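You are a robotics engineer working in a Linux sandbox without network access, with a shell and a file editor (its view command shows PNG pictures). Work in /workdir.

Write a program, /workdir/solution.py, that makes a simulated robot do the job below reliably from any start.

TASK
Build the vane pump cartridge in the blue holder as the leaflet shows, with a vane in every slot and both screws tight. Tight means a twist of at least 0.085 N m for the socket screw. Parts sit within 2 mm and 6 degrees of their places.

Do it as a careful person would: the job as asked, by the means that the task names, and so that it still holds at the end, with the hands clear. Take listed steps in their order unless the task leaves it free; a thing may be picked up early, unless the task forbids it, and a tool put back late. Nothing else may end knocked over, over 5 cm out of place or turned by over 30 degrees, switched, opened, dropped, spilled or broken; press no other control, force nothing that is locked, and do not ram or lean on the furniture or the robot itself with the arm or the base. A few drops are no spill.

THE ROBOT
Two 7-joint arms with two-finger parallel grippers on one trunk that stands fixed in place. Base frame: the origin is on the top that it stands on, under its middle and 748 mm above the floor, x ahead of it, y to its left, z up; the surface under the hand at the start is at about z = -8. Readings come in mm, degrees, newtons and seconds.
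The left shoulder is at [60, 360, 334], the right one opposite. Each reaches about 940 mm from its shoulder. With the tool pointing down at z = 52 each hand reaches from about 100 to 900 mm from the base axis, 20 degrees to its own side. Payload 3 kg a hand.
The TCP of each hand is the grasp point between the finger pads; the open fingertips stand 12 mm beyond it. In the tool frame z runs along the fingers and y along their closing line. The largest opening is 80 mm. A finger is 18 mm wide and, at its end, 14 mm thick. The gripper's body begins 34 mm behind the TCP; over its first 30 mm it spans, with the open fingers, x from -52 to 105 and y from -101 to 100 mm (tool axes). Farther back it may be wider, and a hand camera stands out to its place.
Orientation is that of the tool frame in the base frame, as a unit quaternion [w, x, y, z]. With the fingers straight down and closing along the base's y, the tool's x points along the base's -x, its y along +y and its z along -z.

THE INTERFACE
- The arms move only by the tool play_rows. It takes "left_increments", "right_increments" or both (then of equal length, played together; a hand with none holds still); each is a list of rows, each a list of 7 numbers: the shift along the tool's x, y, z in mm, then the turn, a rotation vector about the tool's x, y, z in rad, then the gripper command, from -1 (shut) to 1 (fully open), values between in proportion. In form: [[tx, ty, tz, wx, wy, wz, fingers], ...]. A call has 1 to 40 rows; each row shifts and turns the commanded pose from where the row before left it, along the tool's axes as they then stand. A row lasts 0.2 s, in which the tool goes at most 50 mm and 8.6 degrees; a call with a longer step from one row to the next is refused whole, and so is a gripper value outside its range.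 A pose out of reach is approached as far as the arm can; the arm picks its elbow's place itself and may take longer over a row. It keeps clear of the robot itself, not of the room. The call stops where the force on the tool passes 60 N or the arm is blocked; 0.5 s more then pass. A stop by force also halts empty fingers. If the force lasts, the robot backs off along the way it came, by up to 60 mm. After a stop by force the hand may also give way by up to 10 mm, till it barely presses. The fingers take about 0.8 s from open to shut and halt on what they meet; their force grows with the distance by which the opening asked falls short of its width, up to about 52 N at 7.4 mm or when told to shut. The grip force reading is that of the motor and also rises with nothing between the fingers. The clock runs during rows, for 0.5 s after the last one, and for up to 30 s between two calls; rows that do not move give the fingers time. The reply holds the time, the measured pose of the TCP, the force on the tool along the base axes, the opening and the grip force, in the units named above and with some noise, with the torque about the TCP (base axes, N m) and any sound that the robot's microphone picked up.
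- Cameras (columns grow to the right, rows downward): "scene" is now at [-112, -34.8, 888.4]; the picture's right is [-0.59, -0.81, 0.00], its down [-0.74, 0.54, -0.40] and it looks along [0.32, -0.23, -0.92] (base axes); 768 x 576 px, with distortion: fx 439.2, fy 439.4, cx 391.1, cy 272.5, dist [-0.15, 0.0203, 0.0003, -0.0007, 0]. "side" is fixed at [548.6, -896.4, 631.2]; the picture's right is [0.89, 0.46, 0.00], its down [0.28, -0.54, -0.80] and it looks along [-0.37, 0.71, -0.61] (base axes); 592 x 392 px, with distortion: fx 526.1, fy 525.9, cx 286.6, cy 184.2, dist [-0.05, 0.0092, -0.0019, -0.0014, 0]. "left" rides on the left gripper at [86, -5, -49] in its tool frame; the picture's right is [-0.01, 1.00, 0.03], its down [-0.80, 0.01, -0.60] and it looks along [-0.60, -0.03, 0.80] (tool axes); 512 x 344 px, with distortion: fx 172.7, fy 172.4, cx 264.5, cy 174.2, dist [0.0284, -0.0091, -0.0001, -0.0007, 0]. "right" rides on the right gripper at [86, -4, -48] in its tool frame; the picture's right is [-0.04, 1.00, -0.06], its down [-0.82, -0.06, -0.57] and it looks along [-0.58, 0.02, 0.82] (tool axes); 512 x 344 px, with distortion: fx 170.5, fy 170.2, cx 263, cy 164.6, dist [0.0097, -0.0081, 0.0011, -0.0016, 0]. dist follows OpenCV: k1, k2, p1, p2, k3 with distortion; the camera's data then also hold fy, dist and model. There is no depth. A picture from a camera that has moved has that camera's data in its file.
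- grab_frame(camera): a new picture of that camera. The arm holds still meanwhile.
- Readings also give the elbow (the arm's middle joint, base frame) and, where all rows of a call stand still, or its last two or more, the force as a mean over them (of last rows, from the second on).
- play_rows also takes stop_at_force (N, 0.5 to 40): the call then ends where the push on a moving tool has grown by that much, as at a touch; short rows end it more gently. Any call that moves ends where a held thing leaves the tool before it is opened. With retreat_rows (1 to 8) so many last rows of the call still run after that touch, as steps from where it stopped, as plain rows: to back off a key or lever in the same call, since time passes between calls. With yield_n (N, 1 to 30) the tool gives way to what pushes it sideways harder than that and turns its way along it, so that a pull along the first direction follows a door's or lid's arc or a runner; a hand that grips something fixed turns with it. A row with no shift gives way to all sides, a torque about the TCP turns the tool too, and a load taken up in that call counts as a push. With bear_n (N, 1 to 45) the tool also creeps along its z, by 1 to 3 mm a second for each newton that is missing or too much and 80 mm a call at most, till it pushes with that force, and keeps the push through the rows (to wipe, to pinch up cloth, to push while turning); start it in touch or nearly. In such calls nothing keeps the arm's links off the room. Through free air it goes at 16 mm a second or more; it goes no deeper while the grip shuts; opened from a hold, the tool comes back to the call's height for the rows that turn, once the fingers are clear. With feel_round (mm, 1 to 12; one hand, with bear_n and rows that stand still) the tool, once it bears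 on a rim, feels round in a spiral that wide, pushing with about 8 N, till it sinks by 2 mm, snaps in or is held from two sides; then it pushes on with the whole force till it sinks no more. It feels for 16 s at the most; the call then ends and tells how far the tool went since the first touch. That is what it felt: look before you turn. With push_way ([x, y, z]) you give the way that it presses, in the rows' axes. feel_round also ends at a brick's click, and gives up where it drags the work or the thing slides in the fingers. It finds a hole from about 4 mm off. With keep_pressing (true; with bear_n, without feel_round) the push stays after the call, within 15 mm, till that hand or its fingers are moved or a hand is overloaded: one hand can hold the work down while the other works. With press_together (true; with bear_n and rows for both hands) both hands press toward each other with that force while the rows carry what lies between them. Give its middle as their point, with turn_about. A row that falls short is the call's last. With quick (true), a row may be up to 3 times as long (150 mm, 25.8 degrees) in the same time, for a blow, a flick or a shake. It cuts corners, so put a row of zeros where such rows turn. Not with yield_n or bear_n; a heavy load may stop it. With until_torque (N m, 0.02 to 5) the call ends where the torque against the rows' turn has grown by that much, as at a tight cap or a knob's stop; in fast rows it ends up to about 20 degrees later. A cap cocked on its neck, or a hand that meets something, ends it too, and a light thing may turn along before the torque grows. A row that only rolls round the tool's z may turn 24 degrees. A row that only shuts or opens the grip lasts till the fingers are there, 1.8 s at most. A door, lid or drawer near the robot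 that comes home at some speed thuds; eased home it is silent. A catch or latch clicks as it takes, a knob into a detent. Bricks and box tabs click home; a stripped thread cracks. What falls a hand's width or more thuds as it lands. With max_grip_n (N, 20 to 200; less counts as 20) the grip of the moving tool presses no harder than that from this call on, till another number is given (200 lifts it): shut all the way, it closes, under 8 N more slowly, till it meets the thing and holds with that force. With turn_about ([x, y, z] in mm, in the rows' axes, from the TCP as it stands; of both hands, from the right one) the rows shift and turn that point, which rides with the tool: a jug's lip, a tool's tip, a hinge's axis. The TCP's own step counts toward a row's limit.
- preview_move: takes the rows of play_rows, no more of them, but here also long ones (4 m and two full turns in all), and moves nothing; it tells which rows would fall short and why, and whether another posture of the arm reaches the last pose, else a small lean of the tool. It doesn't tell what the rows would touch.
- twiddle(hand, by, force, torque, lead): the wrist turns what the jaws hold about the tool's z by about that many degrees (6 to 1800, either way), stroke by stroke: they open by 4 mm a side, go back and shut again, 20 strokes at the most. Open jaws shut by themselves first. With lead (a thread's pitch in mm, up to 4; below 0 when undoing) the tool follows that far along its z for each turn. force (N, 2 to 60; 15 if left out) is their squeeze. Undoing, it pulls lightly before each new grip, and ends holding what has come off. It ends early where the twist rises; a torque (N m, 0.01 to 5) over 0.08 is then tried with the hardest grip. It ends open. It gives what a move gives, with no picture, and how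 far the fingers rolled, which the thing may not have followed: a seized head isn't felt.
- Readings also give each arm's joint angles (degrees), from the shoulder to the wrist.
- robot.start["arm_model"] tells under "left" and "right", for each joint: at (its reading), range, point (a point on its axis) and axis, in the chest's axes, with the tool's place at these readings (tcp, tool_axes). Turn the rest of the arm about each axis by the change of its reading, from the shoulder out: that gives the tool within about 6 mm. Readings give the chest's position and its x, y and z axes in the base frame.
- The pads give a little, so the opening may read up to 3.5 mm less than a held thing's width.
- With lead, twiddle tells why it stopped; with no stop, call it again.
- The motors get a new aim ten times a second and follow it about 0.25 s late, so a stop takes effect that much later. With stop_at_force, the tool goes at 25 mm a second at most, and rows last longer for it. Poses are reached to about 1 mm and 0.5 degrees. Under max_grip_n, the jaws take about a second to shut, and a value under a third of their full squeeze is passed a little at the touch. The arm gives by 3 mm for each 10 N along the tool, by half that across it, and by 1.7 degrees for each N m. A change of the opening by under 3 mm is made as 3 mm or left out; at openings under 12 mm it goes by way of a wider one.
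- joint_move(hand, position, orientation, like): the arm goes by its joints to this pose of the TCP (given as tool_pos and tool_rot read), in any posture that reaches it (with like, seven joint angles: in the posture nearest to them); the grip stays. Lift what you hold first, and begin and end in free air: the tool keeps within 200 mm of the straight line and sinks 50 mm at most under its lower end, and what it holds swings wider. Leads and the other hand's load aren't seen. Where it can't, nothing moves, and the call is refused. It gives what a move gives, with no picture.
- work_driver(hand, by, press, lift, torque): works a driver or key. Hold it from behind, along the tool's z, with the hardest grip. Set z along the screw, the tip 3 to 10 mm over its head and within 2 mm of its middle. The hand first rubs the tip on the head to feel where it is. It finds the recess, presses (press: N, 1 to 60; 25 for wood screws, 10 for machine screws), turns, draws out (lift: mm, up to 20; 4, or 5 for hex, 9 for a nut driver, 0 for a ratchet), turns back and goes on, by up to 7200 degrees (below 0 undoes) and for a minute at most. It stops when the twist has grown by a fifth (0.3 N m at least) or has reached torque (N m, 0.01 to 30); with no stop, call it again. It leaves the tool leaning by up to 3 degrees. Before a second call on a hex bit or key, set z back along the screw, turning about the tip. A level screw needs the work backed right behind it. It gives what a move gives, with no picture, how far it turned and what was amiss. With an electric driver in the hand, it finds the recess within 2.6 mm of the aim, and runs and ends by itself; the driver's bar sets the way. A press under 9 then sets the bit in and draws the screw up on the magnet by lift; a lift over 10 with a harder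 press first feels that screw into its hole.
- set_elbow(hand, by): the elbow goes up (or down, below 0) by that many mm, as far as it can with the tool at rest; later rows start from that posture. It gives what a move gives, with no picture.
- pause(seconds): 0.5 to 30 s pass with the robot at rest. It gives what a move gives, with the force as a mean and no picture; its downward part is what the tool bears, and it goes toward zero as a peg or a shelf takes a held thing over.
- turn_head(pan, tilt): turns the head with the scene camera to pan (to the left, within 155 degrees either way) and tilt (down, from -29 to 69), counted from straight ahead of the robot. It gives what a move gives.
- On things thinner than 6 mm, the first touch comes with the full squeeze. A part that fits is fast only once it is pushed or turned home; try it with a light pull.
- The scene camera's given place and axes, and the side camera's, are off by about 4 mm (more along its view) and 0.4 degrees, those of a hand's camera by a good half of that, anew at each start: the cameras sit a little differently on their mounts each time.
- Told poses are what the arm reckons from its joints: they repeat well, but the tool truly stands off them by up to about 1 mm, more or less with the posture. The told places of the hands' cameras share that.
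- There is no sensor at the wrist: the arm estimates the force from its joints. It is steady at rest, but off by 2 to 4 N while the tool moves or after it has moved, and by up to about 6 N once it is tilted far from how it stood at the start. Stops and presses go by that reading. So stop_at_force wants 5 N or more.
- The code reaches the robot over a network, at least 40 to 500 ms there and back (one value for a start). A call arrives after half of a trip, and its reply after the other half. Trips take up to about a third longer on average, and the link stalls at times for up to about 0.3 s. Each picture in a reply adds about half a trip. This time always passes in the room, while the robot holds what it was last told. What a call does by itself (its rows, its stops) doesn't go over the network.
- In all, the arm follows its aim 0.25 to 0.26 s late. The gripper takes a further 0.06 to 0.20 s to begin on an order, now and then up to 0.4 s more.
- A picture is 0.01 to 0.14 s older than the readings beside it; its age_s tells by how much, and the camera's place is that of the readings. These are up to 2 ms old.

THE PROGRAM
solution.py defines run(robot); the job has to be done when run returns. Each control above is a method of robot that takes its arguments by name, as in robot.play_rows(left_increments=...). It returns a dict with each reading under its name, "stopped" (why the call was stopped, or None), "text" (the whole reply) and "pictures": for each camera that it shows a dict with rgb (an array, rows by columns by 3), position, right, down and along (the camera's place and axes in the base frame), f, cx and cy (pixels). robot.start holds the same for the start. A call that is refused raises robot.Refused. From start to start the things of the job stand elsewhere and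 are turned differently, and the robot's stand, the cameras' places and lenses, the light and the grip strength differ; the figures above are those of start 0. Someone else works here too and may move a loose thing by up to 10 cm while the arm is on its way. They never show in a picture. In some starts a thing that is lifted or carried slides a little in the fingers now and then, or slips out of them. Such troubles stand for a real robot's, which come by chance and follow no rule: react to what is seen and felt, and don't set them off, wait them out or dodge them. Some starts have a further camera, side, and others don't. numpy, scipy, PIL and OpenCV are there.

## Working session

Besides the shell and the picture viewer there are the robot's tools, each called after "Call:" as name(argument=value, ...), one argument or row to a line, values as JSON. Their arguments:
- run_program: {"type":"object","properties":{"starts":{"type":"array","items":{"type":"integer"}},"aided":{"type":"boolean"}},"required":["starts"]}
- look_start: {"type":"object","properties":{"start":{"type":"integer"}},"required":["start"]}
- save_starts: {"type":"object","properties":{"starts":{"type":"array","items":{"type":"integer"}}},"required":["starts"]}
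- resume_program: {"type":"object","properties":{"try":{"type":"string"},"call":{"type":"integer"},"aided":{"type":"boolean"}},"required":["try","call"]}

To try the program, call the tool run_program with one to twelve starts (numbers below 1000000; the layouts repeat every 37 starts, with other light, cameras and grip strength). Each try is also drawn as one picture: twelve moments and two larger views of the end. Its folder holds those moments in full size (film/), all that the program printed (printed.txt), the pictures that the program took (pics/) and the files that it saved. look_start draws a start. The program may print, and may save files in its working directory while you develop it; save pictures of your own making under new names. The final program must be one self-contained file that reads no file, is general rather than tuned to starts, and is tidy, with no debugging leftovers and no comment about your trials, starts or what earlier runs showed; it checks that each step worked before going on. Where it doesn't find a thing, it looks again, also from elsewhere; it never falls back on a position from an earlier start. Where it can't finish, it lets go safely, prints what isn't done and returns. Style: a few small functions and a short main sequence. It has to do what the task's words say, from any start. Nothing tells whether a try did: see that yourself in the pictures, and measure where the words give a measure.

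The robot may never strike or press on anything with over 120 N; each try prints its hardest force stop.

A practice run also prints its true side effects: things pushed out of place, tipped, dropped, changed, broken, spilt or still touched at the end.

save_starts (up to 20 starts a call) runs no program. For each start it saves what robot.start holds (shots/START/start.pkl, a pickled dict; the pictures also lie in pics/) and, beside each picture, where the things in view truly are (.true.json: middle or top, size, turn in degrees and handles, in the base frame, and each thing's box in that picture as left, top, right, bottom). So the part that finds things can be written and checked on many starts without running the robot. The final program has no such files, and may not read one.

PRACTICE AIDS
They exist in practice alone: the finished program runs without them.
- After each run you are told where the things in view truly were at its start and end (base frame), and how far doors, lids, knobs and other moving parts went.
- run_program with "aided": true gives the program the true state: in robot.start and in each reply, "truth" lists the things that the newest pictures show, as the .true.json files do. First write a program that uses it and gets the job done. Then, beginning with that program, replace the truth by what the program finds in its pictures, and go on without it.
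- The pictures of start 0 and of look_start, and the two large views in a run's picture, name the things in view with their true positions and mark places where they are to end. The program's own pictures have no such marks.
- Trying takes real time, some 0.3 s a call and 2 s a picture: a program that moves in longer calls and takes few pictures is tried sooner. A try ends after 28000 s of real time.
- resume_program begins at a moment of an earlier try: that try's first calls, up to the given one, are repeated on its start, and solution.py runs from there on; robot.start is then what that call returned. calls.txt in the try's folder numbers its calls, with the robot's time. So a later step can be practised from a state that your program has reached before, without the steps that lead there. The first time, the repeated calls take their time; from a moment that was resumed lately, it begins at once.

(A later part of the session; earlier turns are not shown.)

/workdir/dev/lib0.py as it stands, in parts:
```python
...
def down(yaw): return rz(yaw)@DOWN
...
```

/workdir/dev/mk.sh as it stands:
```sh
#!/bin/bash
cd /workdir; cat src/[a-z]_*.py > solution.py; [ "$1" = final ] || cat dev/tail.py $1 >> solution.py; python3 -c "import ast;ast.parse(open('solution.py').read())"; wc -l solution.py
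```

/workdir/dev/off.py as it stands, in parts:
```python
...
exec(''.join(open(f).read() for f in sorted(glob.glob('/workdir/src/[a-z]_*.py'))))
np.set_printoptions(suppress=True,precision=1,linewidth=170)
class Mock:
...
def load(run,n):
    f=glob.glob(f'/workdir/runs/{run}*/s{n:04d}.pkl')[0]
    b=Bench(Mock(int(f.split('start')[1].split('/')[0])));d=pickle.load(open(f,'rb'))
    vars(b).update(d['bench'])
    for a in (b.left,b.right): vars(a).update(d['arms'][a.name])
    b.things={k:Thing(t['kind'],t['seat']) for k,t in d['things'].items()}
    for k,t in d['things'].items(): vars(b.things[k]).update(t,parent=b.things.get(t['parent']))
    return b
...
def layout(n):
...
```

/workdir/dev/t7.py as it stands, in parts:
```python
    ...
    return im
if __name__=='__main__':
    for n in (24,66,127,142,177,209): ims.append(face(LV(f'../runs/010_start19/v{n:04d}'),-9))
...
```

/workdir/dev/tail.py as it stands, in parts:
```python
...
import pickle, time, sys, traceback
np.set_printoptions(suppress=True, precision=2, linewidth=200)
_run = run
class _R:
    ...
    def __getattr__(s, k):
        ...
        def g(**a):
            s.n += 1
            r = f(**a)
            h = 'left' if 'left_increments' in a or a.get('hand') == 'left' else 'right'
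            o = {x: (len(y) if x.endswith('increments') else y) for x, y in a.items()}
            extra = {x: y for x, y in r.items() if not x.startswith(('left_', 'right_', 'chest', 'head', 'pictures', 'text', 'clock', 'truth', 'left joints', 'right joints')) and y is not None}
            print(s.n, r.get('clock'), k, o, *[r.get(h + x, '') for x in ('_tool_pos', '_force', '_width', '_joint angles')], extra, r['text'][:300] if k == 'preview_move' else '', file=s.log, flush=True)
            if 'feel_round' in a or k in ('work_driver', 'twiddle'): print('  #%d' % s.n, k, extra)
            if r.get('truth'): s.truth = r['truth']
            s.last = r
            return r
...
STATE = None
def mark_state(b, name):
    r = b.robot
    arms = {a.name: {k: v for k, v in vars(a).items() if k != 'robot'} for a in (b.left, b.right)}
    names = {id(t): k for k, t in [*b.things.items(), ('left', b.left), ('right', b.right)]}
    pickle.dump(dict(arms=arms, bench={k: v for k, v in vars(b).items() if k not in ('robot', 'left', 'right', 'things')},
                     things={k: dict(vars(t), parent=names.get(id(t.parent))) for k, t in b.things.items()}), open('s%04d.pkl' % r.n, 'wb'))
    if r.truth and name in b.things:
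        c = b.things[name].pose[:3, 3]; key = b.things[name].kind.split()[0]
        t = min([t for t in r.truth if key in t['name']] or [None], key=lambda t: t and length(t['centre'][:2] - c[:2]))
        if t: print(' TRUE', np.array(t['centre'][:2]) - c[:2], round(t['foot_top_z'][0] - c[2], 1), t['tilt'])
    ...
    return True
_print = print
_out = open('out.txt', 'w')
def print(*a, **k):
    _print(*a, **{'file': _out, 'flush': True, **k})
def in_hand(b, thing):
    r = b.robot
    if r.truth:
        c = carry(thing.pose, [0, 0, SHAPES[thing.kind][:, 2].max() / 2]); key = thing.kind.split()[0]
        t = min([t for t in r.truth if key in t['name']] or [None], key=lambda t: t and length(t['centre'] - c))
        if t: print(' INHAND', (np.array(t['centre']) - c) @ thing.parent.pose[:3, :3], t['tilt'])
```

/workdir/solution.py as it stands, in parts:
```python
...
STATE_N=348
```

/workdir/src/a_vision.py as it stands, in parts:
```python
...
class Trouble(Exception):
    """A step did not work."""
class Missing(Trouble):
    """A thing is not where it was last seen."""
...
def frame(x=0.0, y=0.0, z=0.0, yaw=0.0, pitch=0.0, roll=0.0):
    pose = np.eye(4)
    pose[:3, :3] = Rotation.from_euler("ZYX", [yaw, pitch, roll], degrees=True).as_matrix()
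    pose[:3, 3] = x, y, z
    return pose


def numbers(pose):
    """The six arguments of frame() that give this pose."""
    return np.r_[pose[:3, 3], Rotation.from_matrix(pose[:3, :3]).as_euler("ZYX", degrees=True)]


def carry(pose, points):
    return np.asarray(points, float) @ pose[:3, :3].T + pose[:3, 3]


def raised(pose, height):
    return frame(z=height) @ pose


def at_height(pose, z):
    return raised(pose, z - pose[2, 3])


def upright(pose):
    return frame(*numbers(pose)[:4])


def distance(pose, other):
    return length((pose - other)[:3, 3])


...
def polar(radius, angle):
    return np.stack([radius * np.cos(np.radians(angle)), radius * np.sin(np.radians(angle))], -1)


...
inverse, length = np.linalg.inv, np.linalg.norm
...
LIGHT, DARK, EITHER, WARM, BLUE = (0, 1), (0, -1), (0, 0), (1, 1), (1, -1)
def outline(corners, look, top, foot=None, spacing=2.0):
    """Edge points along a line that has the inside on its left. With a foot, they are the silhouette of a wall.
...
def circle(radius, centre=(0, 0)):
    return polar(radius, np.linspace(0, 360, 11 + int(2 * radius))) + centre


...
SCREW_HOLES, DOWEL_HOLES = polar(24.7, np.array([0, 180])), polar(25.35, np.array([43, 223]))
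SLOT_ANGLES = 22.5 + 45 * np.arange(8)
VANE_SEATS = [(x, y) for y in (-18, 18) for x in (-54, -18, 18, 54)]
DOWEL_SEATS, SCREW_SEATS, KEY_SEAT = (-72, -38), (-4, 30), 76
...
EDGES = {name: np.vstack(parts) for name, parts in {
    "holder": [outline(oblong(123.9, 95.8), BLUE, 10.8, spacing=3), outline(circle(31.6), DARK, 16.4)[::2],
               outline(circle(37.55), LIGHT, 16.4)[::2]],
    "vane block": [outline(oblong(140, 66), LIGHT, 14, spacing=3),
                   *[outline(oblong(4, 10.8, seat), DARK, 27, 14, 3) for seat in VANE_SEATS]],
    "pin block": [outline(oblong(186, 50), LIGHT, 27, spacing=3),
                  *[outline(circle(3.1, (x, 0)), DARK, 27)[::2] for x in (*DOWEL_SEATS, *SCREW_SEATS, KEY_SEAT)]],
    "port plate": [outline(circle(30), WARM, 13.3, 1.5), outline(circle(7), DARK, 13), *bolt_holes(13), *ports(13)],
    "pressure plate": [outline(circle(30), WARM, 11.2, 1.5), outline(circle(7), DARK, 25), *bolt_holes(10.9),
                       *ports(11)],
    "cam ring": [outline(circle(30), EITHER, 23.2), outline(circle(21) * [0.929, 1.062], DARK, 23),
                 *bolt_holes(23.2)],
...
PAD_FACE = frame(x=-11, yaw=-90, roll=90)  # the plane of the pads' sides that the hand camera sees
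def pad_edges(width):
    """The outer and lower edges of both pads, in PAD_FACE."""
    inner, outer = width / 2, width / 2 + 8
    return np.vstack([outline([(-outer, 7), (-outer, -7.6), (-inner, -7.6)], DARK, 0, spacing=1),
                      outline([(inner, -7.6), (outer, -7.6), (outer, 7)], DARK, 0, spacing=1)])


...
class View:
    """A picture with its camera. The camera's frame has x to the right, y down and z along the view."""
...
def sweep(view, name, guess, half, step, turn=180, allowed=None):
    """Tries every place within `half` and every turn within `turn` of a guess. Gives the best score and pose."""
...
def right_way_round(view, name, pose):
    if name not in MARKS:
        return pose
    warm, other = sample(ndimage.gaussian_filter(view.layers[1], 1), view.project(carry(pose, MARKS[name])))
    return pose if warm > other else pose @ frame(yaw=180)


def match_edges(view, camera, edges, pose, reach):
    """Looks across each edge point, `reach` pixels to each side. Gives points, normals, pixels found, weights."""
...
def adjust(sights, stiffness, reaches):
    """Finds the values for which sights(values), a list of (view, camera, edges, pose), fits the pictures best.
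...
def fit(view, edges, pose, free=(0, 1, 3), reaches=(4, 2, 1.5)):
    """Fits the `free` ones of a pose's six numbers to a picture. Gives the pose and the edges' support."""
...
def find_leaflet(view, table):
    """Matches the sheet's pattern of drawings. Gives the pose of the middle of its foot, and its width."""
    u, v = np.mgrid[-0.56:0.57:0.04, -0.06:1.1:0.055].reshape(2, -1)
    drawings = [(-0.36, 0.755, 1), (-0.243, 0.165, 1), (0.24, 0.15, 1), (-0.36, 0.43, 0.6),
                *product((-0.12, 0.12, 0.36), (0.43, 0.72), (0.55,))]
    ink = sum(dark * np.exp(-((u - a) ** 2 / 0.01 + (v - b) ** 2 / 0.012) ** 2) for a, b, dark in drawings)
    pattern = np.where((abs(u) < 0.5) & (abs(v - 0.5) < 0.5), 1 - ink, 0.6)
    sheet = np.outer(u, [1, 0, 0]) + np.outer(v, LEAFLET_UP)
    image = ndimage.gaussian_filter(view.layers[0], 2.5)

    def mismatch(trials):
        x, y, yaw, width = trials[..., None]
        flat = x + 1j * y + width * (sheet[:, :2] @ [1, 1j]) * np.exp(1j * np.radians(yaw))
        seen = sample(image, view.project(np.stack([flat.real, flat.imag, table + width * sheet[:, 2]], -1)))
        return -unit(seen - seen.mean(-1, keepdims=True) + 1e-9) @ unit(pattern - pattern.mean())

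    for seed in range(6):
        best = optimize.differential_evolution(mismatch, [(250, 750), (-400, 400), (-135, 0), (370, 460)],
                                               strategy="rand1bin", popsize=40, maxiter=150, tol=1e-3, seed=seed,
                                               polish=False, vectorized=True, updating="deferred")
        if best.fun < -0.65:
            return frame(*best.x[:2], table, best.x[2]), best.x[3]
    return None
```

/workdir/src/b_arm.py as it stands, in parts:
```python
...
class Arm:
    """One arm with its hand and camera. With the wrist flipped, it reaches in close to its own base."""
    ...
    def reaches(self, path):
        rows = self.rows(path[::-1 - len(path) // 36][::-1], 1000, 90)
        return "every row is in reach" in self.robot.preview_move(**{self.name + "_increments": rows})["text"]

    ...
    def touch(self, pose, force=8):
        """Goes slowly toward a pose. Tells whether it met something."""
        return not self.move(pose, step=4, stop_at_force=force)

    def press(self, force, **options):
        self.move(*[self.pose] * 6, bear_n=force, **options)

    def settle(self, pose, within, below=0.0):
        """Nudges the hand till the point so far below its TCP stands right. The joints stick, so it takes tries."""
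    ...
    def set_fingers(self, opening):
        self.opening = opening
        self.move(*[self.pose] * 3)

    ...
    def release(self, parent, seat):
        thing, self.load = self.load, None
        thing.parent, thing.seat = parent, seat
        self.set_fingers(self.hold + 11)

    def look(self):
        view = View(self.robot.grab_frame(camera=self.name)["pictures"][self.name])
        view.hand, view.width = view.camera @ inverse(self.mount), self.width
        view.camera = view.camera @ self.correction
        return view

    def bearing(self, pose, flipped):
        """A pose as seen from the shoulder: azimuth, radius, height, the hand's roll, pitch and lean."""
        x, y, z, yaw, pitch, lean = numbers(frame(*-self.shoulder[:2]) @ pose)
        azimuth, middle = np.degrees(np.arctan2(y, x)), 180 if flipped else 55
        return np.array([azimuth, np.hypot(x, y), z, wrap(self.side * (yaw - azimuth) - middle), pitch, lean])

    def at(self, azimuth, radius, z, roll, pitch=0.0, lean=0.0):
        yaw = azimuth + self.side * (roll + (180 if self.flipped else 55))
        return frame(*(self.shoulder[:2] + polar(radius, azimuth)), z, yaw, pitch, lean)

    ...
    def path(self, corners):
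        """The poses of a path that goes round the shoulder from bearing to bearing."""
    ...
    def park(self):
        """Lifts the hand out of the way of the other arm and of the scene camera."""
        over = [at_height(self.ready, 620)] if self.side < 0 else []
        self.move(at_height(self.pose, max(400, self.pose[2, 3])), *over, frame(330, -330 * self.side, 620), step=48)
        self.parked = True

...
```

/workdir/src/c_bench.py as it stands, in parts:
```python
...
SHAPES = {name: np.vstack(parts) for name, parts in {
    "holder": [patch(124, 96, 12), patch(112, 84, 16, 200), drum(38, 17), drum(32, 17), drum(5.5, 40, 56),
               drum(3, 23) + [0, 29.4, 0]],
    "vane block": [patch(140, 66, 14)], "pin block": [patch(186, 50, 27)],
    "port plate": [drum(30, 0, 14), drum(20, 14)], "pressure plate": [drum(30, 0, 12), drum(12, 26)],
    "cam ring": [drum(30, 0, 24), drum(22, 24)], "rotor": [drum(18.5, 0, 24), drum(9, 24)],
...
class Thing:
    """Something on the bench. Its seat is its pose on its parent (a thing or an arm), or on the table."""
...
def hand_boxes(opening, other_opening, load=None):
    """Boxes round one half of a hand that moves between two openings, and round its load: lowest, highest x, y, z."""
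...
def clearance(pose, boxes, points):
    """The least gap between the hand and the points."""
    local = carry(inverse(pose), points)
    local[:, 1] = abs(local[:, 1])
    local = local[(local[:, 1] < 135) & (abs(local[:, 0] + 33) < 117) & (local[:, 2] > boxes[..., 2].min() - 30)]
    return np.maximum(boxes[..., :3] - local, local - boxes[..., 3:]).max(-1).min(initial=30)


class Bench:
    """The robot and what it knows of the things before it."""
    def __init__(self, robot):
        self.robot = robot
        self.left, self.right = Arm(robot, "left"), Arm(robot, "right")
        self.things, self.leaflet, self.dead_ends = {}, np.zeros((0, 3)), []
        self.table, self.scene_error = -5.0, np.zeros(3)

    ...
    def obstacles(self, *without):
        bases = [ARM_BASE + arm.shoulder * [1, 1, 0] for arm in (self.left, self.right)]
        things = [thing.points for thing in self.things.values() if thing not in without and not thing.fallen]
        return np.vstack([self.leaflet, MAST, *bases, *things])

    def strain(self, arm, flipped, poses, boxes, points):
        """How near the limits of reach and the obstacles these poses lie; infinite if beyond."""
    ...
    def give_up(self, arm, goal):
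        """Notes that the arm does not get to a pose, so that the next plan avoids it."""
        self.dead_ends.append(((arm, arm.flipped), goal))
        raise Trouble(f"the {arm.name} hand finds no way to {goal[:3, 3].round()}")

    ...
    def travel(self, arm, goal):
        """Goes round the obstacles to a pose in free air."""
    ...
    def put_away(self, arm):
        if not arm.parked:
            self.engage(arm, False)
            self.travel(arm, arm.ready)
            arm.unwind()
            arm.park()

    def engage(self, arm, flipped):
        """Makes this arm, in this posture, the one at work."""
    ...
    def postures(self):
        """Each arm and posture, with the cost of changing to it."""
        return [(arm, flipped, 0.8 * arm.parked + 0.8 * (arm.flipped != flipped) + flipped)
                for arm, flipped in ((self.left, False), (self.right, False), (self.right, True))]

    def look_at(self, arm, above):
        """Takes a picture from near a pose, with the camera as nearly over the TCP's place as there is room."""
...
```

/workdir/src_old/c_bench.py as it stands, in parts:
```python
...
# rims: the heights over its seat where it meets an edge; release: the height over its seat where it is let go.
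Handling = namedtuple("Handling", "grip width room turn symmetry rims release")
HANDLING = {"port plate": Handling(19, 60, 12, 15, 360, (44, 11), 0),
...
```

View /workdir/out/m.png

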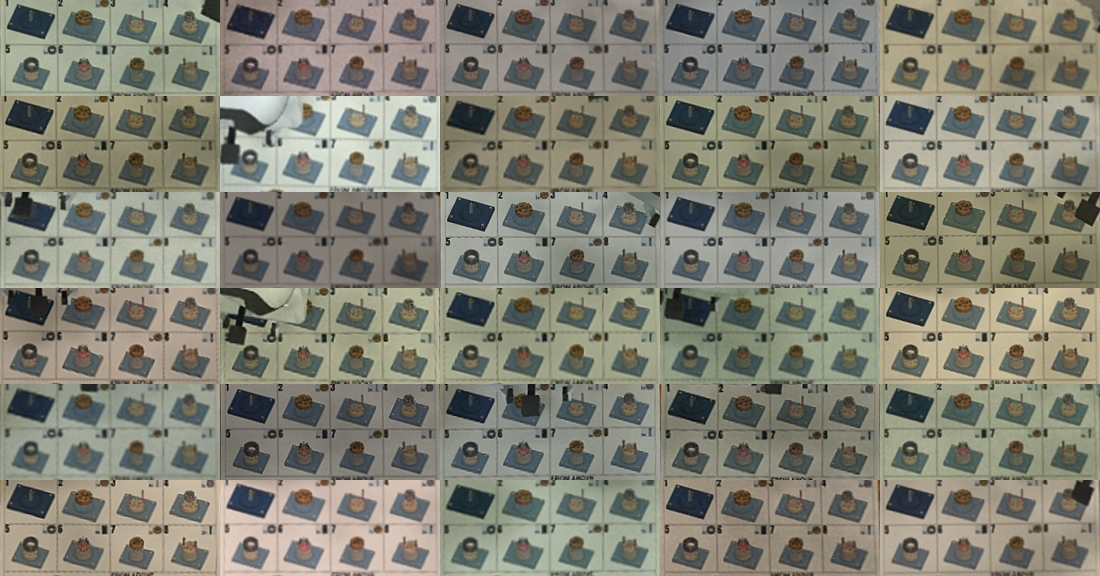

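```bash
cd /workdir && cat > src/d_find.py <<'E'


# ---------------------------------------------------------------- finding things

SURE = {"holder": 0.33, "vane block": 0.52, "pin block": 0.52, "port plate": 0.52, "pressure plate": 0.52,
        "cam ring": 0.42, "rotor": 0.42}  # the score from which a thing counts as found in an overview


def overviews(bench):
    """Pictures of the table from ever more places: first by the head, then by the right hand."""
    for arm in (bench.left, bench.right):
        bench.put_away(arm)
    for pan in (0, -35, 35):
        bench.robot.turn_head(pan=pan, tilt=69)
        view = View(bench.robot.grab_frame(camera="scene")["pictures"]["scene"])
        view.camera[:3, 3] += bench.scene_error
        yield view
    if len(bench.leaflet):
        bench.engage(bench.right, False)
        for azimuth, roll in ((-90, 35), (-20, 35), (58, -20), (62, 65)):
            bench.travel(bench.right, bench.right.at(azimuth, 350, 340, roll))
            yield bench.right.look()


def survey(bench, names, thorough=False):
    """Finds roughly where the named things stand on the table. Looks on till it is sure of them all."""
    things, scores = bench.things, dict.fromkeys(names, 0.0)

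    def allowed(grid):
        x, y, _ = np.moveaxis(carry(inverse(bench.leaflet_foot), grid), -1, 0)
        free = (y < 0) | (abs(x) > 210 + y / 4)
        if name.endswith("block"):
            free &= length(grid - things["holder"].pose[:3, 3], axis=-1) < 420
        for other in EDGES:
            if other != name and scores.get(other, 1) > SURE[other] and not things[other].fallen:
                outside = abs(carry(inverse(things[other].pose), grid)) > abs(SHAPES[other]).max(0) + 5
                free &= outside[..., :2].any(-1)
        return free

    for view in overviews(bench):
        if not len(bench.leaflet):
            bench.leaflet_foot, bench.leaflet = find_leaflet(view, bench.table)
        for name in names * bool(len(bench.leaflet)):
            score, pose = sweep(view, name, frame(250, -60, bench.table), 460, 2, allowed=allowed)
            if score > scores[name] and (scores[name] < SURE[name] or thorough):
                scores[name] = score
                things.setdefault(name, Thing(name, pose)).seat = right_way_round(view, name, pose)
        print('survey', {name[:5]: (round(float(scores[name]), 2), *numbers(things[name].seat)[[0, 1, 3]].astype(int).tolist()) for name in names if name in things})  # DEV
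        if all(scores[name] > SURE[name] for name in names) and not thorough:
            return
    if not all(scores.values()):
        raise Trouble("the things on the table were not found")


def find_everything(bench):
    bench.right.park()
    bench.left.park()
    survey(bench, list(EDGES))
    things = bench.things
    for i, (x, y) in enumerate(VANE_SEATS):
        things[f"vane {i + 1}"] = Thing("vane", frame(x, y, 5, 90), things["vane block"])
    for i in range(2):
        things[f"dowel {i + 1}"] = Thing("dowel", frame(DOWEL_SEATS[i], 0, 5), things["pin block"])
        things[f"screw {i + 1}"] = Thing("screw", frame(SCREW_SEATS[i], 0, 5), things["pin block"])
    things["key"] = Thing("key", frame(KEY_SEAT, 0, 5, 90), things["pin block"])
    for arm in (bench.left, bench.right):
        calibrate(bench, arm)


def locate(view, name, guess, half=25, free=(0, 1, 3)):
    """Finds a thing closely, near a guess."""
    score, pose = sweep(view, name, guess, half, 1.0, 14 if name.endswith("block") else 180)
    pose, support = fit(view, EDGES[name], pose, free, (5, 3, 2, 1.5))
    print(' locate', name, round(score, 2), round(support, 2), 'moved', numbers(inverse(guess) @ pose)[:4])  # DEV
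    if support < 0.4:
        raise Missing(f"the {name} is not where it was")
    return pose if name.endswith("block") else right_way_round(view, name, pose)


def refresh(view, thing):
    """Corrects the pose of a thing that is known closely. Gives its support."""
    pose, support = fit(view, EDGES[thing.kind], thing.pose, reaches=(4, 2, 1.5))
    print(' mark', thing.kind, round(support, 2), numbers(inverse(thing.pose) @ pose)[[0, 1, 3]])  # DEV
    if support > 0.35:
        thing.seat = inverse(thing.parent.pose) @ pose if thing.parent else pose
    return support


def which_plate(view, pose):
    """Tells the two plates apart by the height of the bore's rim."""
    flat, hubbed = (match_edges(view, view.camera, outline(circle(7), DARK, z), pose, 1.5)[3].mean() for z in (13, 25))
    print(' bore', round(flat, 2), round(hubbed, 2))  # DEV
    return "port plate" if flat > hubbed else "pressure plate"


def calibrate(bench, arm):
    """Finds how a hand's camera truly sits, and the table's height, from pictures of the pads and the holder."""
    holder, points = bench.things["holder"], bench.obstacles()
    centre = holder.pose[:3, 3].copy()
    choices = [(flipped, [frame(*centre, yaw) @ frame(x, 0, z) for x, z in ((45, 160), (20, 86), (65, 86))])
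               for yaw in range(0, 360, 15) for flipped in {False, arm is bench.right}]
    flipped, poses = min(choices, key=lambda choice: 3 * choice[0] + bench.strain(arm, *choice, hand_boxes(0, 80), points))
    bench.engage(arm, flipped)
    views = []
    for pose, arm.opening in zip(poses, (0, 40, 80)):
        bench.travel(arm, pose)
        arm.set_fingers(arm.opening)
        views.append(arm.look())
    guess = locate(views[1], "holder", holder.pose, 35, (0, 1, 2, 3))

    def sights(values):
        return [(view, view.camera @ frame(*values[4:]), *sight) for view in views for sight in
                ((EDGES["holder"], guess @ frame(*values[:4])), (pad_edges(view.width), view.hand @ PAD_FACE))]

    values, support = adjust(sights, [0.01] * 7 + [2] * 3, (14, 10, 6, 3, 1.5))
    holder.seat, arm.correction = guess @ frame(*values[:4]), frame(*values[4:])
    print('calib', arm.name, flipped, numbers(holder.seat)[:4], values[4:], round(support, 2))  # DEV
    if support < 0.4:
        raise Trouble(f"the {arm.name} camera does not see the holder clearly")
    shift = holder.seat[:3, 3] - centre
    bench.table = holder.seat[2, 3]
    bench.scene_error += shift
    bench.leaflet += shift
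    for thing in bench.things.values():
        if not thing.parent and thing is not holder:
            thing.seat = frame(*shift) @ thing.seat
E
cat > src/e_job.py <<'E'


# ---------------------------------------------------------------- moving parts

# How a part is held. height: the TCP over its foot; width: between the pads; turn: the step between the hand's
# possible turns on it; symmetry: the step between its own possible turns in a seat.
Handling = namedtuple("Handling", "height width turn symmetry")
HANDLING = {"port plate": Handling(17, 60, 15, 360), "dowel": Handling(42, 5, 15, 15),
            "rotor": Handling(20, 36.8, 22.5, 90), "cam ring": Handling(18, 60, 15, 180),
            "vane": Handling(25, 3, 180, 180), "pressure plate": Handling(14, 60, 15, 180),
            "screw": Handling(48, 10, 15, 15), "key": Handling(74, 17, 180, 360)}
ROOM = 12  # how much wider than a part the fingers open

# Where a part goes: one of the seats on a parent. Heights over the seat: where it is clear of everything, where it
# meets a rim (any number of these), and where it is let go.
Target = namedtuple("Target", "parent seats heights")
Move = namedtuple("Move", "cost arm flipped grip")


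def approach(thing, grip):
    """Where the hand stands over a thing, and where it grasps it."""
    return [thing.pose @ grip @ frame(z=SHAPES[thing.kind][:, 2].max() + 32 - grip[2, 3]), thing.pose @ grip]


def seat_pose(target, seat):
    return target.parent.pose @ seat if target.parent else seat


class Planner:
    """Weighs the ways to pick up a thing and to put it down."""

    def __init__(self, bench, thing):
        self.bench, self.thing, self.how = bench, thing, HANDLING[thing.kind]
        self.points, self.known = bench.obstacles(thing), {}
        self.boxes = hand_boxes(self.how.width, self.how.width + ROOM)

    def cost(self, arm, flipped, poses):
        key = arm, flipped, (poses[-1].round(2) + 0.0).tobytes()
        if key not in self.known:
            self.known[key] = flipped + self.bench.strain(arm, flipped, poses, self.boxes, self.points)
            if self.known[key] < np.inf:
                overhead = [poses[0] @ frame(x=46)]
                self.known[key] += min(3, self.bench.strain(arm, flipped, overhead, self.boxes, self.points))
        return self.known[key]

    def picks(self, pitches=(0,)):
        grips = [frame(0, 0, self.how.height + abs(pitch) / 12, turn, pitch)
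                 for turn in np.arange(0, 360, self.how.turn) for pitch in pitches]
        moves = [Move(change + 4 * (1 - grip[2, 2]) + self.cost(arm, flipped, approach(self.thing, grip)), arm, flipped, grip)
                 for grip in grips for arm, flipped, change in self.bench.postures()]
        return sorted((move for move in moves if move.cost < np.inf), key=lambda move: move.cost)

    def best_seat(self, move, target):
        """The cost, posture and seat with which a picked thing is put down most easily."""
        taken = [other.seat for other in self.bench.things.values()
                 if other.kind == self.thing.kind and other.parent is target.parent and other is not self.thing]
        seats = [seat @ frame(yaw=spin) for seat in target.seats if all(distance(seat, other) > 3 for other in taken)
                 for spin in range(0, 360, self.how.symmetry if target.parent else 45)]
        return min(((2 * (flipped != move.flipped) + self.cost(move.arm, flipped, [
            raised(seat_pose(target, seat) @ move.grip, target.heights[end]) for end in (0, -1)]), flipped, seat)
            for seat in seats for flipped in {False, move.arm is self.bench.right}), key=lambda choice: choice[0])

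    def best_move(self, target, pitches=(0,)):
        picks = self.picks(pitches)[:40 if target.parent else 6]
        moves = [move._replace(cost=move.cost + self.best_seat(move, target)[0]) for move in picks]
        return min((move for move in moves if move.cost < np.inf), key=lambda move: move.cost, default=None)


def free_spots(bench, thing):
    """The places on the table, near the holder, that have the most room round them."""
    points, holder = bench.obstacles(thing), bench.things["holder"].pose
    spots = [frame(x, y, bench.table) for x in range(170, 421, 25) for y in range(-250, 201, 25)]

    def room(spot):
        gaps = length(points[:, :2] - spot[:2, 3], axis=1) - np.clip(points[:, 2] - bench.table, 0, 70)
        return min(gaps.min(), 60) - 0.05 * distance(spot, holder)

    return Target(None, sorted(spots, key=room)[-3:], (25, 0))


def fetch(bench, thing, target, pitches=(0,), lift=True):
    """Picks up a thing so that it can be put on the target. It first looks, till plan and picture agree."""
    for _ in range(5):
        move = Planner(bench, thing).best_move(target, pitches)
        print('plan', thing.kind, move and (round(move.cost, 1), move.arm.name, move.flipped, numbers(move.grip)[3:5]))  # DEV
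        if move is None:
            if thing.parent or not target.parent:
                break
            spots = free_spots(bench, thing)
            fetch(bench, thing, spots, (-25, -15, 0, 15, 30, 45))
            place(bench, thing, spots)
            continue
        arm, before, root = move.arm, thing.pose, thing.parent or thing
        bench.engage(arm, move.flipped)
        arm.opening = HANDLING[thing.kind].width + ROOM
        view = bench.look_at(arm, approach(thing, move.grip)[0])
        root.seat = locate(view, root.kind, root.pose)
        if thing.kind == "port plate" != which_plate(view, thing.pose):
            other = bench.things["pressure plate"]
            thing.seat, other.seat = other.seat, thing.seat
        if distance(before, thing.pose) < 6 and abs(numbers(inverse(before) @ thing.pose)[3]) < 6:
            return pick(bench, arm, thing, move.grip, lift)
    raise Missing(f"no hand can take the {thing.kind}")


def pick(bench, arm, thing, grip, lift):
    above, grasp = approach(thing, grip)
    near = above @ frame(z=-14)
    if not arm.reaches([above, grasp]):
        bench.give_up(arm, grasp)
    arm.move(above, near)
    arm.settle(near, 1.5)
    if arm.touch(grasp, 10) and distance(grasp, arm.pose) > 3:
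        raise Missing(f"the fingers met something on their way to the {thing.kind}")
    arm.settle(grasp, 0.8)
    arm.grasp(thing, HANDLING[thing.kind].width)
    if lift:
        arm.move(raised(above, 4), step=12)
    return arm


def lower(arm, home, heights):
    """Lowers the load past each rim, feeling for the way in where it catches. Tells whether it got past them all."""
    def height():
        return (arm.pose - home)[2, 3]

    arm.touch(raised(home, heights[1] + 2))
    for rim, floor in zip(heights[1:-1], [*np.add(heights[2:-1], 2), heights[-1] - 1]):
        arm.settle(raised(home, max(rim + 2, height())), 0.3, -arm.load.seat[2, 3])
        for force, radius in ((8, 3), (14, 5)):
            if arm.touch(raised(home, floor) if radius == 3 else raised(arm.pose, floor - height()), force) and height() > rim - 2:
                arm.press(10, feel_round=radius)
            print(' down', rim, numbers(inverse(home) @ arm.pose)[:4])  # DEV
            if height() < floor + 2.5:
                break
        if height() > max(rim - 3, floor + 2.5):
            return False
    return True


def place(bench, thing, target):
    arm, grip = thing.parent, inverse(thing.seat)
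    cost, flipped, seat = Planner(bench, thing).best_seat(Move(0, arm, arm.flipped, grip), target)
    if cost == np.inf:
        raise Trouble(f"the {thing.kind} cannot be brought to its place")
    bench.engage(arm, flipped)
    over = raised(seat_pose(target, seat) @ grip, target.heights[0])
    if target.parent:
        aim(bench, bench.look_at(arm, over), target.parent)
        in_hand(bench, thing)  # DEV
    home = seat_pose(target, seat) @ grip
    over = raised(home, target.heights[0])
    bench.travel(arm, over)
    if not target.parent:
        arm.touch(raised(home, -3))
    elif not lower(arm, home, target.heights):
        arm.move(over, step=12)
        raise Trouble(f"the {thing.kind} does not go into its place")
    if thing.kind == "dowel":
        press_home(arm, home)
    arm.release(target.parent, seat)
    arm.move(over if target.parent else arm.pose @ frame(z=40), step=20)
    if thing.kind == "dowel":
        feel_top(arm, thing)
    if thing.kind in EDGES and target.parent:
        view = bench.look_at(arm, over)
        print(' free z', numbers(inverse(thing.pose) @ fit(view, EDGES[thing.kind], thing.pose, (0, 1, 2, 3))[0])[:4])  # DEV
        if refresh(view, thing) < 0.4:
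            raise Trouble(f"the {thing.kind} is not seen in its place")
    elif thing.kind == "vane": bench.look_at(arm, over)  # DEV


def aim(bench, view, parent):
    """Corrects the pose of what a part goes into, as the camera of the hand at work sees it."""
    if parent.kind.endswith("block"):
        parent.seat = locate(view, parent.kind, parent.pose)
    else:
        for mark in dict.fromkeys([bench.things["holder"], parent]):
            refresh(view, mark)


def press_home(arm, home):
    for force in (15, 30, 45):
        if (arm.pose - home)[2, 3] > 0.7:
            arm.press(force)
            arm.settle(at_height(home, arm.pose[2, 3]), 0.5)
            print(' press', force, numbers(inverse(home) @ arm.pose)[:4])  # DEV


def feel_top(arm, dowel):
    """Feels with the shut fingers whether a dowel is all the way in, and pushes it on if not."""
    over, top = arm.pose, at_height(arm.pose, dowel.points[:, 2].max() + 12)
    arm.set_fingers(0)
    arm.move(raised(top, 16))
    arm.touch(raised(top, -2))
    print(' top', (arm.pose - top)[2, 3])  # DEV
    if (arm.pose - top)[2, 3] > 0.8:
        arm.press(45)
        print(' top', (arm.pose - top)[2, 3])  # DEV
    arm.move(over)


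# ---------------------------------------------------------------- the job

def persist(bench, step, *arguments):
    """Does a step, and after trouble backs off, finds what has moved, and tries again."""
    misses = 0
    for tries_left in range(7, -1, -1):
        try:
            return step(bench, *arguments)
        except Trouble as trouble:
            if not tries_left:
                raise
            print(f"trying again: {trouble}")
            for arm in (bench.left, bench.right):
                if not arm.parked and arm.pose[2, 3] < bench.table + 70:
                    arm.move(arm.pose @ frame(z=36), step=12)
            if any(thing.fallen for thing in bench.things.values()): raise  # DEV
            if isinstance(trouble, Missing):
                misses += 1
                survey(bench, [name for name in list(EDGES)[1:] if not bench.things[name].parent], misses > 1)


def install(bench, thing, target):
    if thing.parent is not target.parent:
        if not isinstance(thing.parent, Arm):
            fetch(bench, thing, target)
        place(bench, thing, target)
        mark_state(bench, thing)  # DEV


def roomy_place(bench, vanes):
    """The nearest place to which the vane block can slide so that the hands get at all its vanes."""
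    block, start, handle = vanes[0].parent, vanes[0].parent.pose, vanes[-1].pose
    others = bench.obstacles(block, *vanes)
    others, outline_box = others[others[:, 2] < bench.table + 32], np.array([[[-70, -33, -10, 70, 33, 40]]])
    least = min(clearance(start, outline_box, others) - 1, 10)
    slides = [(0, 0, 0), *product(range(20, 141, 20), range(0, 360, 30), (0, -25, 25, -50, 50))]
    best = np.inf, start
    for way, heading, turn in sorted(slides, key=lambda slide: slide[0] + abs(slide[2])):
        poses = [frame(*polar(share * way, heading)) @ handle @ frame(yaw=share * turn) @ inverse(vanes[-1].seat)
                 for share in (0.25, 0.5, 0.75, 1)]
        effort = (way > 0) * 2 + (way + abs(turn)) / 30
        if effort < best[0] - 2 and all(clearance(pose, outline_box, others) > least for pose in poses):
            block.seat = poses[-1]
            best = min(best, (effort + max(pick_cost(bench, vane) for vane in vanes), poses[-1]), key=lambda b: b[0])
    block.seat = start
    return best[1]


def pick_cost(bench, thing):
    return min((move.cost for move in Planner(bench, thing).picks()), default=np.inf)


def slide_block(bench, vane, goal):
    """Slides the vane block over the table, by one of its vanes."""
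    block, seat = vane.parent, vane.seat
    if distance(block.pose, goal) > 12:
        arm = fetch(bench, vane, Target(Thing(block.kind, goal), [seat], (30, 0)), lift=False)
        ends = [arm.pose, at_height(goal @ seat @ inverse(vane.seat), arm.pose[2, 3])]
        arm.move(*arm.path([arm.bearing(pose, arm.flipped) for pose in ends]), stop_at_force=15)
        block.seat = at_height(upright(vane.pose @ inverse(seat)), bench.table)
        arm.release(block, seat)
        arm.move(raised(arm.pose, 32), step=12)


def fill_slots(bench):
    """Puts in the vanes. If the arm's base hides some, their block is slid out, and back before the last one."""
    things, target = bench.things, Target(bench.things["rotor"], [frame(*polar(14.2, a), 0, a) for a in SLOT_ANGLES], (48, 24, 21))
    vanes = sorted((thing for thing in things.values() if thing.parent is things["vane block"]),
                   key=lambda vane: length(vane.pose[:3, 3] - bench.left.shoulder))
    if not vanes: return  # DEV
    handle = min(vanes, key=lambda vane: pick_cost(bench, vane))
    vanes.sort(key=lambda vane: vane is handle)
    start, roomy = things["vane block"].pose, roomy_place(bench, vanes)
    print('roomy', numbers(inverse(start) @ roomy)[:4])  # DEV
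    persist(bench, slide_block, handle, roomy)
    for vane in vanes:
        if vane is handle and distance(start, roomy) > 12:
            persist(bench, slide_block, handle, start)
        persist(bench, install, vane, target)


def tighten(bench, screw):
    key, plate = bench.things["key"], bench.things["pressure plate"]
    target = Target(screw, [frame(z=51)], (26, 13))
    arm = key.parent if isinstance(key.parent, Arm) else fetch(bench, key, target)
    _, flipped, seat = Planner(bench, key).best_seat(Move(0, arm, arm.flipped, inverse(key.seat)), target)
    bench.engage(arm, flipped)
    aim(bench, bench.look_at(arm, raised(screw.pose @ seat @ inverse(key.seat), 26)), plate)
    in_hand(bench, key)  # DEV
    head = screw.pose @ seat @ inverse(key.seat)
    bench.travel(arm, raised(head, 26))
    mark_state(bench, screw)  # DEV
    arm.touch(raised(head, -3), 6)
    start = at_height(head, arm.pose[2, 3] + 7)
    arm.move(start)
    arm.settle(start, 0.5, 76)
    tight = 0
    for _ in range(10):
        reply = arm.note(bench.robot.work_driver(hand=arm.name, by=7200, press=10, lift=5, torque=0.25))
        print(' driven', numbers(inverse(head) @ arm.pose))  # DEV
        arm.move(upright(arm.pose @ frame(z=-76)) @ frame(z=76))
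        tight = tight + 1 if "twist" in str(reply["stopped"]) else 0
        if tight > 1 and reply["turned"] < 30 or "recess" in str(reply["stopped"]):
            break
    arm.move(at_height(arm.pose, head[2, 3] + 26), step=6)
    mark_state(bench, screw)  # DEV
    if tight < 2:
        raise Trouble("a screw is not tight")


def build(bench):
    things = bench.things

    def put(name, parent, seats, *heights):
        persist(bench, install, things[name], Target(things[parent], seats, heights))

    put("port plate", "holder", [frame(z=12)], 60, 44, 11, 0)
    for name in ("dowel 1", "dowel 2"):
        put(name, "port plate", [frame(*hole) for hole in DOWEL_HOLES], 62, 14, 9)
    put("rotor", "holder", [frame(z=26)], 48, 30, 0)
    put("cam ring", "port plate", [frame(z=14)], 48, 32, 0)
    fill_slots(bench)
    put("pressure plate", "cam ring", [frame(z=24)], 24, 8, 0)
    for name in ("screw 1", "screw 2"):
        put(name, "pressure plate", [frame(*hole, -33) for hole in SCREW_HOLES], 75, 45, 11)
    for name in ("screw 1", "screw 2"):
        persist(bench, tighten, things[name])
    put("key", "pin block", [frame(KEY_SEAT, 0, 5, 90)], 40, 22, 0)


def run(robot):
    bench = Bench(robot)
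    if not restore(bench):  # DEV
        find_everything(bench)
        mark_state(bench, None)  # DEV
    build(bench)
E
python3 - <<'E'
p='src/a_vision.py';s=open(p).read()
s=s.replace('''Gives the pose of the middle of its foot, and its width."""''','''Gives the pose of the middle of its foot, and points all over it."""''')
s=s.replace('''            return frame(*best.x[:2], table, best.x[2]), best.x[3]
    return None''','''            foot = frame(*best.x[:2], table, best.x[2])
            return foot, carry(foot, best.x[3] * sheet[(abs(u) < 0.54) & (abs(v - 0.52) < 0.54)])
    return None, sheet[:0]''')
open(p,'w').write(s)
p='src/c_bench.py';s=open(p).read()
s=s.replace('''self.things, self.leaflet, self.dead_ends = {}, np.zeros((0, 3)), []''','''self.things, self.dead_ends = {}, []
        self.leaflet_foot, self.leaflet = None, np.zeros((0, 3))''')
open(p,'w').write(s)
p='dev/tail.py';s=open(p).read()
a=s.index('def mark_state');b=s.index('_print = print')
s=s[:a]+'''def mark_state(b, thing):
    r = b.robot
    names = {id(t): k for k, t in [*b.things.items(), ('left', b.left), ('right', b.right)]}
    arms = {a.name: {k: names.get(id(v)) if k == 'load' else v for k, v in vars(a).items() if k != 'robot'} for a in (b.left, b.right)}
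    pickle.dump(dict(arms=arms, bench={k: v for k, v in vars(b).items() if k not in ('robot', 'left', 'right', 'things', 'dead_ends')},
                     things={k: dict(vars(t), parent=names.get(id(t.parent))) for k, t in b.things.items()}), open('s%04d.pkl' % r.n, 'wb'))
    if r.truth and thing:
        c = thing.pose[:3, 3]; key = thing.kind.split()[0]
        t = min([t for t in r.truth if key in t['name']] or [None], key=lambda t: t and length(t['centre'][:2] - c[:2]))
        if t: print(' TRUE', r.n, np.array(t['centre'][:2]) - c[:2], round(t['foot_top_z'][0] - c[2], 1), t['tilt'])
def restore(b):
    if not STATE: return False
    d = pickle.loads(STATE)
    vars(b).update(d['bench'], dead_ends=[])
    b.things = {k: Thing(t['kind'], t['seat']) for k, t in d['things'].items()}
    for a in (b.left, b.right): vars(a).update(d['arms'][a.name]); a.load = b.things.get(a.load)
    for k, t in d['things'].items(): vars(b.things[k]).update(t, parent=dict(b.things, left=b.left, right=b.right).get(t['parent']))
    b.robot.n = STATE_N
    return True
'''+s[b:]
s=s.replace("print('  #%d' % s.n, k, extra)","print('  #%d' % s.n, k, (r['stopped'] or '')[-110:][:60], r.get('turned'))")
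s=s.replace("            if r.get('truth')","            if r.get('heard'): print('  #%d HEARD' % s.n, r['heard'])\n            if r.get('truth')")
s=s.replace("precision=2","precision=1")
open(p,'w').write(s)
E
cat > dev/sim.py <<'E'
# offline dry run of build() with perfect arms and vision
from off import *
import off,traceback,io,contextlib
G=vars(off)
def dry(n,verbose=False):
    b=layout(n);st={'routes':0}
    class R:
        def set_elbow(s,**k): return None
        def work_driver(s,**k): return dict(stopped='twist',turned=0)
    b.robot=R()
    def move(s,*path,**k):
        s.pose=path[-1].copy();s.width=s.hold if s.load else s.opening;return True
    def grasp(s,thing,width):
        s.width=width;s.opening=0;seat=inverse(s.pose)@thing.pose;s.load,s.hold,thing.parent,thing.seat=thing,width,s,seat
    def tp(s,pose,like): s.pose=pose;print('FLIP')
    Arm.move=move;Arm.grasp=grasp;Arm.reaches=lambda s,p:True;Arm.take_posture=tp;Arm.look=lambda s:None
    note=Arm.note;Arm.note=lambda s,r:r
    G.update(locate=lambda v,n,g:g,refresh=lambda v,t:1,which_plate=lambda v,p:'port plate',in_hand=lambda *a:0,mark_state=lambda *a:0,fit=lambda v,e,p,f:(p,1),survey=lambda *a:0)
    for a in (b.left,b.right): a.park();a.joints=[0]*7
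    o=io.StringIO();t=time.time()
    with contextlib.redirect_stdout(o):
        try: build(b)
        except Trouble as e: print('FAIL',e)
        except Exception: print('FAIL',traceback.format_exc()[-600:].replace('\n',' '))
    Arm.note=note
    L=o.getvalue().splitlines()
    if verbose: print('\n'.join(l for l in L if l[0]!=' '))
    seq=''.join(('!'+l.split()[1][:2] if l.endswith('None') else 'L' if 'left' in l else 'F' if 'True' in l else 'R') if l.startswith('plan') else '~' if l=='FLIP' else '' for l in L)
    print(n,f'{time.time()-t:.0f}s',seq,*dict.fromkeys(l for l in L if l.startswith(('FAIL','trying')) or l.startswith('roomy') and any(c in l for c in '123456789')),flush=True)
if __name__=='__main__':
    for n in map(int,sys.argv[1:]): dry(n,len(sys.argv)==2)
E
cd dev; export OMP_NUM_THREADS=1; (python3 sim.py $(seq 0 18) > ../out/a.txt 2>&1 & python3 sim.py $(seq 19 36) > ../out/b.txt 2>&1; wait); cat ../out/a.txt ../out/b.txt | sed -E 's/ +/ /g' | cut -c1-330
```

```text
0 7s !poLLLL!roLLLF~FFFFFFR~~L~LR~!ke!ke!ke!ke!ke!ke!ke!ke trying again: no hand can take the key FAIL no hand can take the key
1 5s !poLRRRLLLLLLLLLLLLLRRR roomy [-72.5 33.8 0. -0. ]
2 2s RRRRRLLLLLLLLLLLLRR roomy [-4.8 19.4 0. 0. ]
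3 4s !poLRLLRLLLLLLLLLRLRL
4 0s L trying again: the port plate cannot be brought to its place FAIL the port plate cannot be brought to its place
5 10s !poL!poL!poL!poL!poL!poL!poL!poL!poL!poL!poL!poL!poL!poL!poL!poL!poL!poL!poL!poL!poL!poL!poL!poL!poL!poL!poL!poL!poL!poL!poL!poL!poL!poL!poL!poL!poL!poL!poL!poL trying again: no hand can take the port plate FAIL no hand can take the port plate
6 12s !poR!poR!poR!poR!poR!poR!poR!poR!poR!poR!poR!poR!poR!poR!poR!poR!poR!poR!poR!poR!poR!poR!poR!poR!poR!poR!poR!poR!poR!poR!poR!poR!poR!poR!poR!poR!poR!poR!poR!poR trying again: no hand can take the port plate FAIL no hand can take the port plate
7 10s !poL!poL!poL!poL!poL!poL!poL!poL!poL!poL!poL!poL!poL!poL!poL!poL!poL!poL!poL!poL!poL!poL!poL!poL!poL!poL!poL!poL!poL!poL!poL!poL!poL!poL!poL!poL!poL!poL!poL!poL trying again: no hand can take the port plate FAIL no hand can take the port plate
8 2s LLLLRLLLLLLLLRLR!ke!ke!ke!ke!ke!ke!ke!ke trying again: no hand can take the key FAIL no hand can take the key
9 10s !poL!poL!poL!poL!poL!poL!poL!poL!poL!poL!poL!poL!poL!poL!poL!poL!poL!poL!poL!poL!poL!poL!poL!poL!poL!poL!poL!poL!poL!poL!poL!poL!poL!poL!poL!poL!poL!poL!poL!poL trying again: no hand can take the port plate FAIL no hand can take the port plate
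10 4s !poRLLLRRLLLLLLLLLLLLRR roomy [ -6. -44.2 0. 25. ]
11 12s !poR!poR!poR!poR!poR!poR!poR!poR!poR!poR!poR!poR!poR!poR!poR!poR!poR!poR!poR!poR!poR!poR!poR!poR!poR!poR!poR!poR!poR!poR!poR!poR!poR!poR!poR!poR!poR!poR!poR!poR trying again: no hand can take the port plate FAIL no hand can take the port plate
12 11s !poL!poL!poL!poL!poL!poL!poL!poL!poL!poL!poL!poL!poL!poL!poL!poL!poL!poL!poL!poL!poL!poL!poL!poL!poL!poL!poL!poL!poL!poL!poL!poL!poL!poL!poL!poL!poL!poL!poL!poL trying again: no hand can take the port plate FAIL no hand can take the port plate
13 3s LLLRRLLLLLLLLLLRR
14 3s RLLLLLLLLLLLLLLRLLL roomy [ -5.3 -42.9 0. -25. ]
15 7s !poLRRLLLLLLRF~~F~~RRLLRL
16 4s LLLRRLLLLLLLLLLLLRR roomy [67.9 2.3 0. 25. ]
17 9s !poR!poR!poR!poR!poR!poR!poR!poR!poR!poR!poR!poR!poR!poR!poR!poR!poR!poR!poR!poR!poR!poR!poR!poR!poR!poR!poR!poR!poR!poR!poR!poR!poR!poR!poR!poR!poR!poR!poR!poR trying again: no hand can take the port plate FAIL no hand can take the port plate
18 2s !poLLLLLLLLLLLLLLLLRR
19 4s !poRLLLLLLLLLLLLLLLLLRR roomy [56.4 20.5 0. 0. ]
20 12s !poR!poR!poR!poR!poR!poR!poR!poR!poR!poR!poR!poR!poR!poR!poR!poR!poR!poR!poR!poR!poR!poR!poR!poR!poR!poR!poR!poR!poR!poR!poR!poR!poR!poR!poR!poR!poR!poR!poR!poR trying again: no hand can take the port plate FAIL no hand can take the port plate
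21 5s RRR!roRRRLLLLLLLLLLRR
22 6s LR~R~~R~~L~F~FFFFFR~~R~~R~F~L~R~R~~R~~~ roomy [-138.3 21.9 0. 0. ]
23 10s !poR!poR!poR!poR!poR!poR!poR!poR!poR!poR!poR!poR!poR!poR!poR!poR!poR!poR!poR!poR!poR!poR!poR!poR!poR!poR!poR!poR!poR!poR!poR!poR!poR!poR!poR!poR!poR!poR!poR!poR trying again: no hand can take the port plate FAIL no hand can take the port plate
24 1s !poLRRLLLLRRRRRRLLLRR
25 5s LLLLLLLLLLLLLLLLLL!ke!ke!ke!ke!ke!ke!ke!ke roomy [ 71.9 -92.4 0. 50. ] trying again: no hand can take the key FAIL no hand can take the key
26 3s !poRLLLLLLLLLLLLLLLLLRR roomy [-10.9 -63.6 0. 25. ]
27 11s !poL!poL!poL!poL!poL!poL!poL!poL!poL!poL!poL!poL!poL!poL!poL!poL!poL!poL!poL!poL!poL!poL!poL!poL!poL!poL!poL!poL!poL!poL!poL!poL!poL!poL!poL!poL!poL!poL!poL!poL trying again: no hand can take the port plate FAIL no hand can take the port plate
28 3s LLLLLLLLLLLLLLLLL!sc!sc!sc!sc!sc!sc!sc!sc roomy [109.6 -3.5 0. -25. ] trying again: no hand can take the screw FAIL no hand can take the screw
29 3s !poLRLLLLLLLLLLF~L~LLLL
30 3s LLLLL!va!va!va!va!va!va!va!va roomy [ 23.6 37.9 0. -25. ] trying again: no hand can take the vane FAIL no hand can take the vane
31 3s !poLLLLLLLLLLLLLLLLLLLL roomy [-60. -2.1 0. 0. ]
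32 12s !poL!poL!poL!poL!poL!poL!poL!poL!poL!poL!poL!poL!poL!poL!poL!poL!poL!poL!poL!poL!poL!poL!poL!poL!poL!poL!poL!poL!poL!poL!poL!poL!poL!poL!poL!poL!poL!poL!poL!poL trying again: no hand can take the port plate FAIL no hand can take the port plate
33 12s !poR!poR!poR!poR!poR!poR!poR!poR!poR!poR!poR!poR!poR!poR!poR!poR!poR!poR!poR!poR!poR!poR!poR!poR!poR!poR!poR!poR!poR!poR!poR!poR!poR!poR!poR!poR!poR!poR!poR!poR trying again: no hand can take the port plate FAIL no hand can take the port plate
34 12s !poR!poR!poR!poR!poR!poR!poR!poR!poR!poR!poR!poR!poR!poR!poR!poR!poR!poR!poR!poR!poR!poR!poR!poR!poR!poR!poR!poR!poR!poR!poR!poR!poR!poR!poR!poR!poR!poR!poR!poR trying again: no hand can take the port plate FAIL no hand can take the port plate
35 5s LLLLRLLLLLLLLLLLLRR roomy [ -1.8 -44.5 0. 25. ]
36 4s !poLLLLLRLLLLLLLLLLLLLL roomy [ 20. -34.6 0. 0. ]
```

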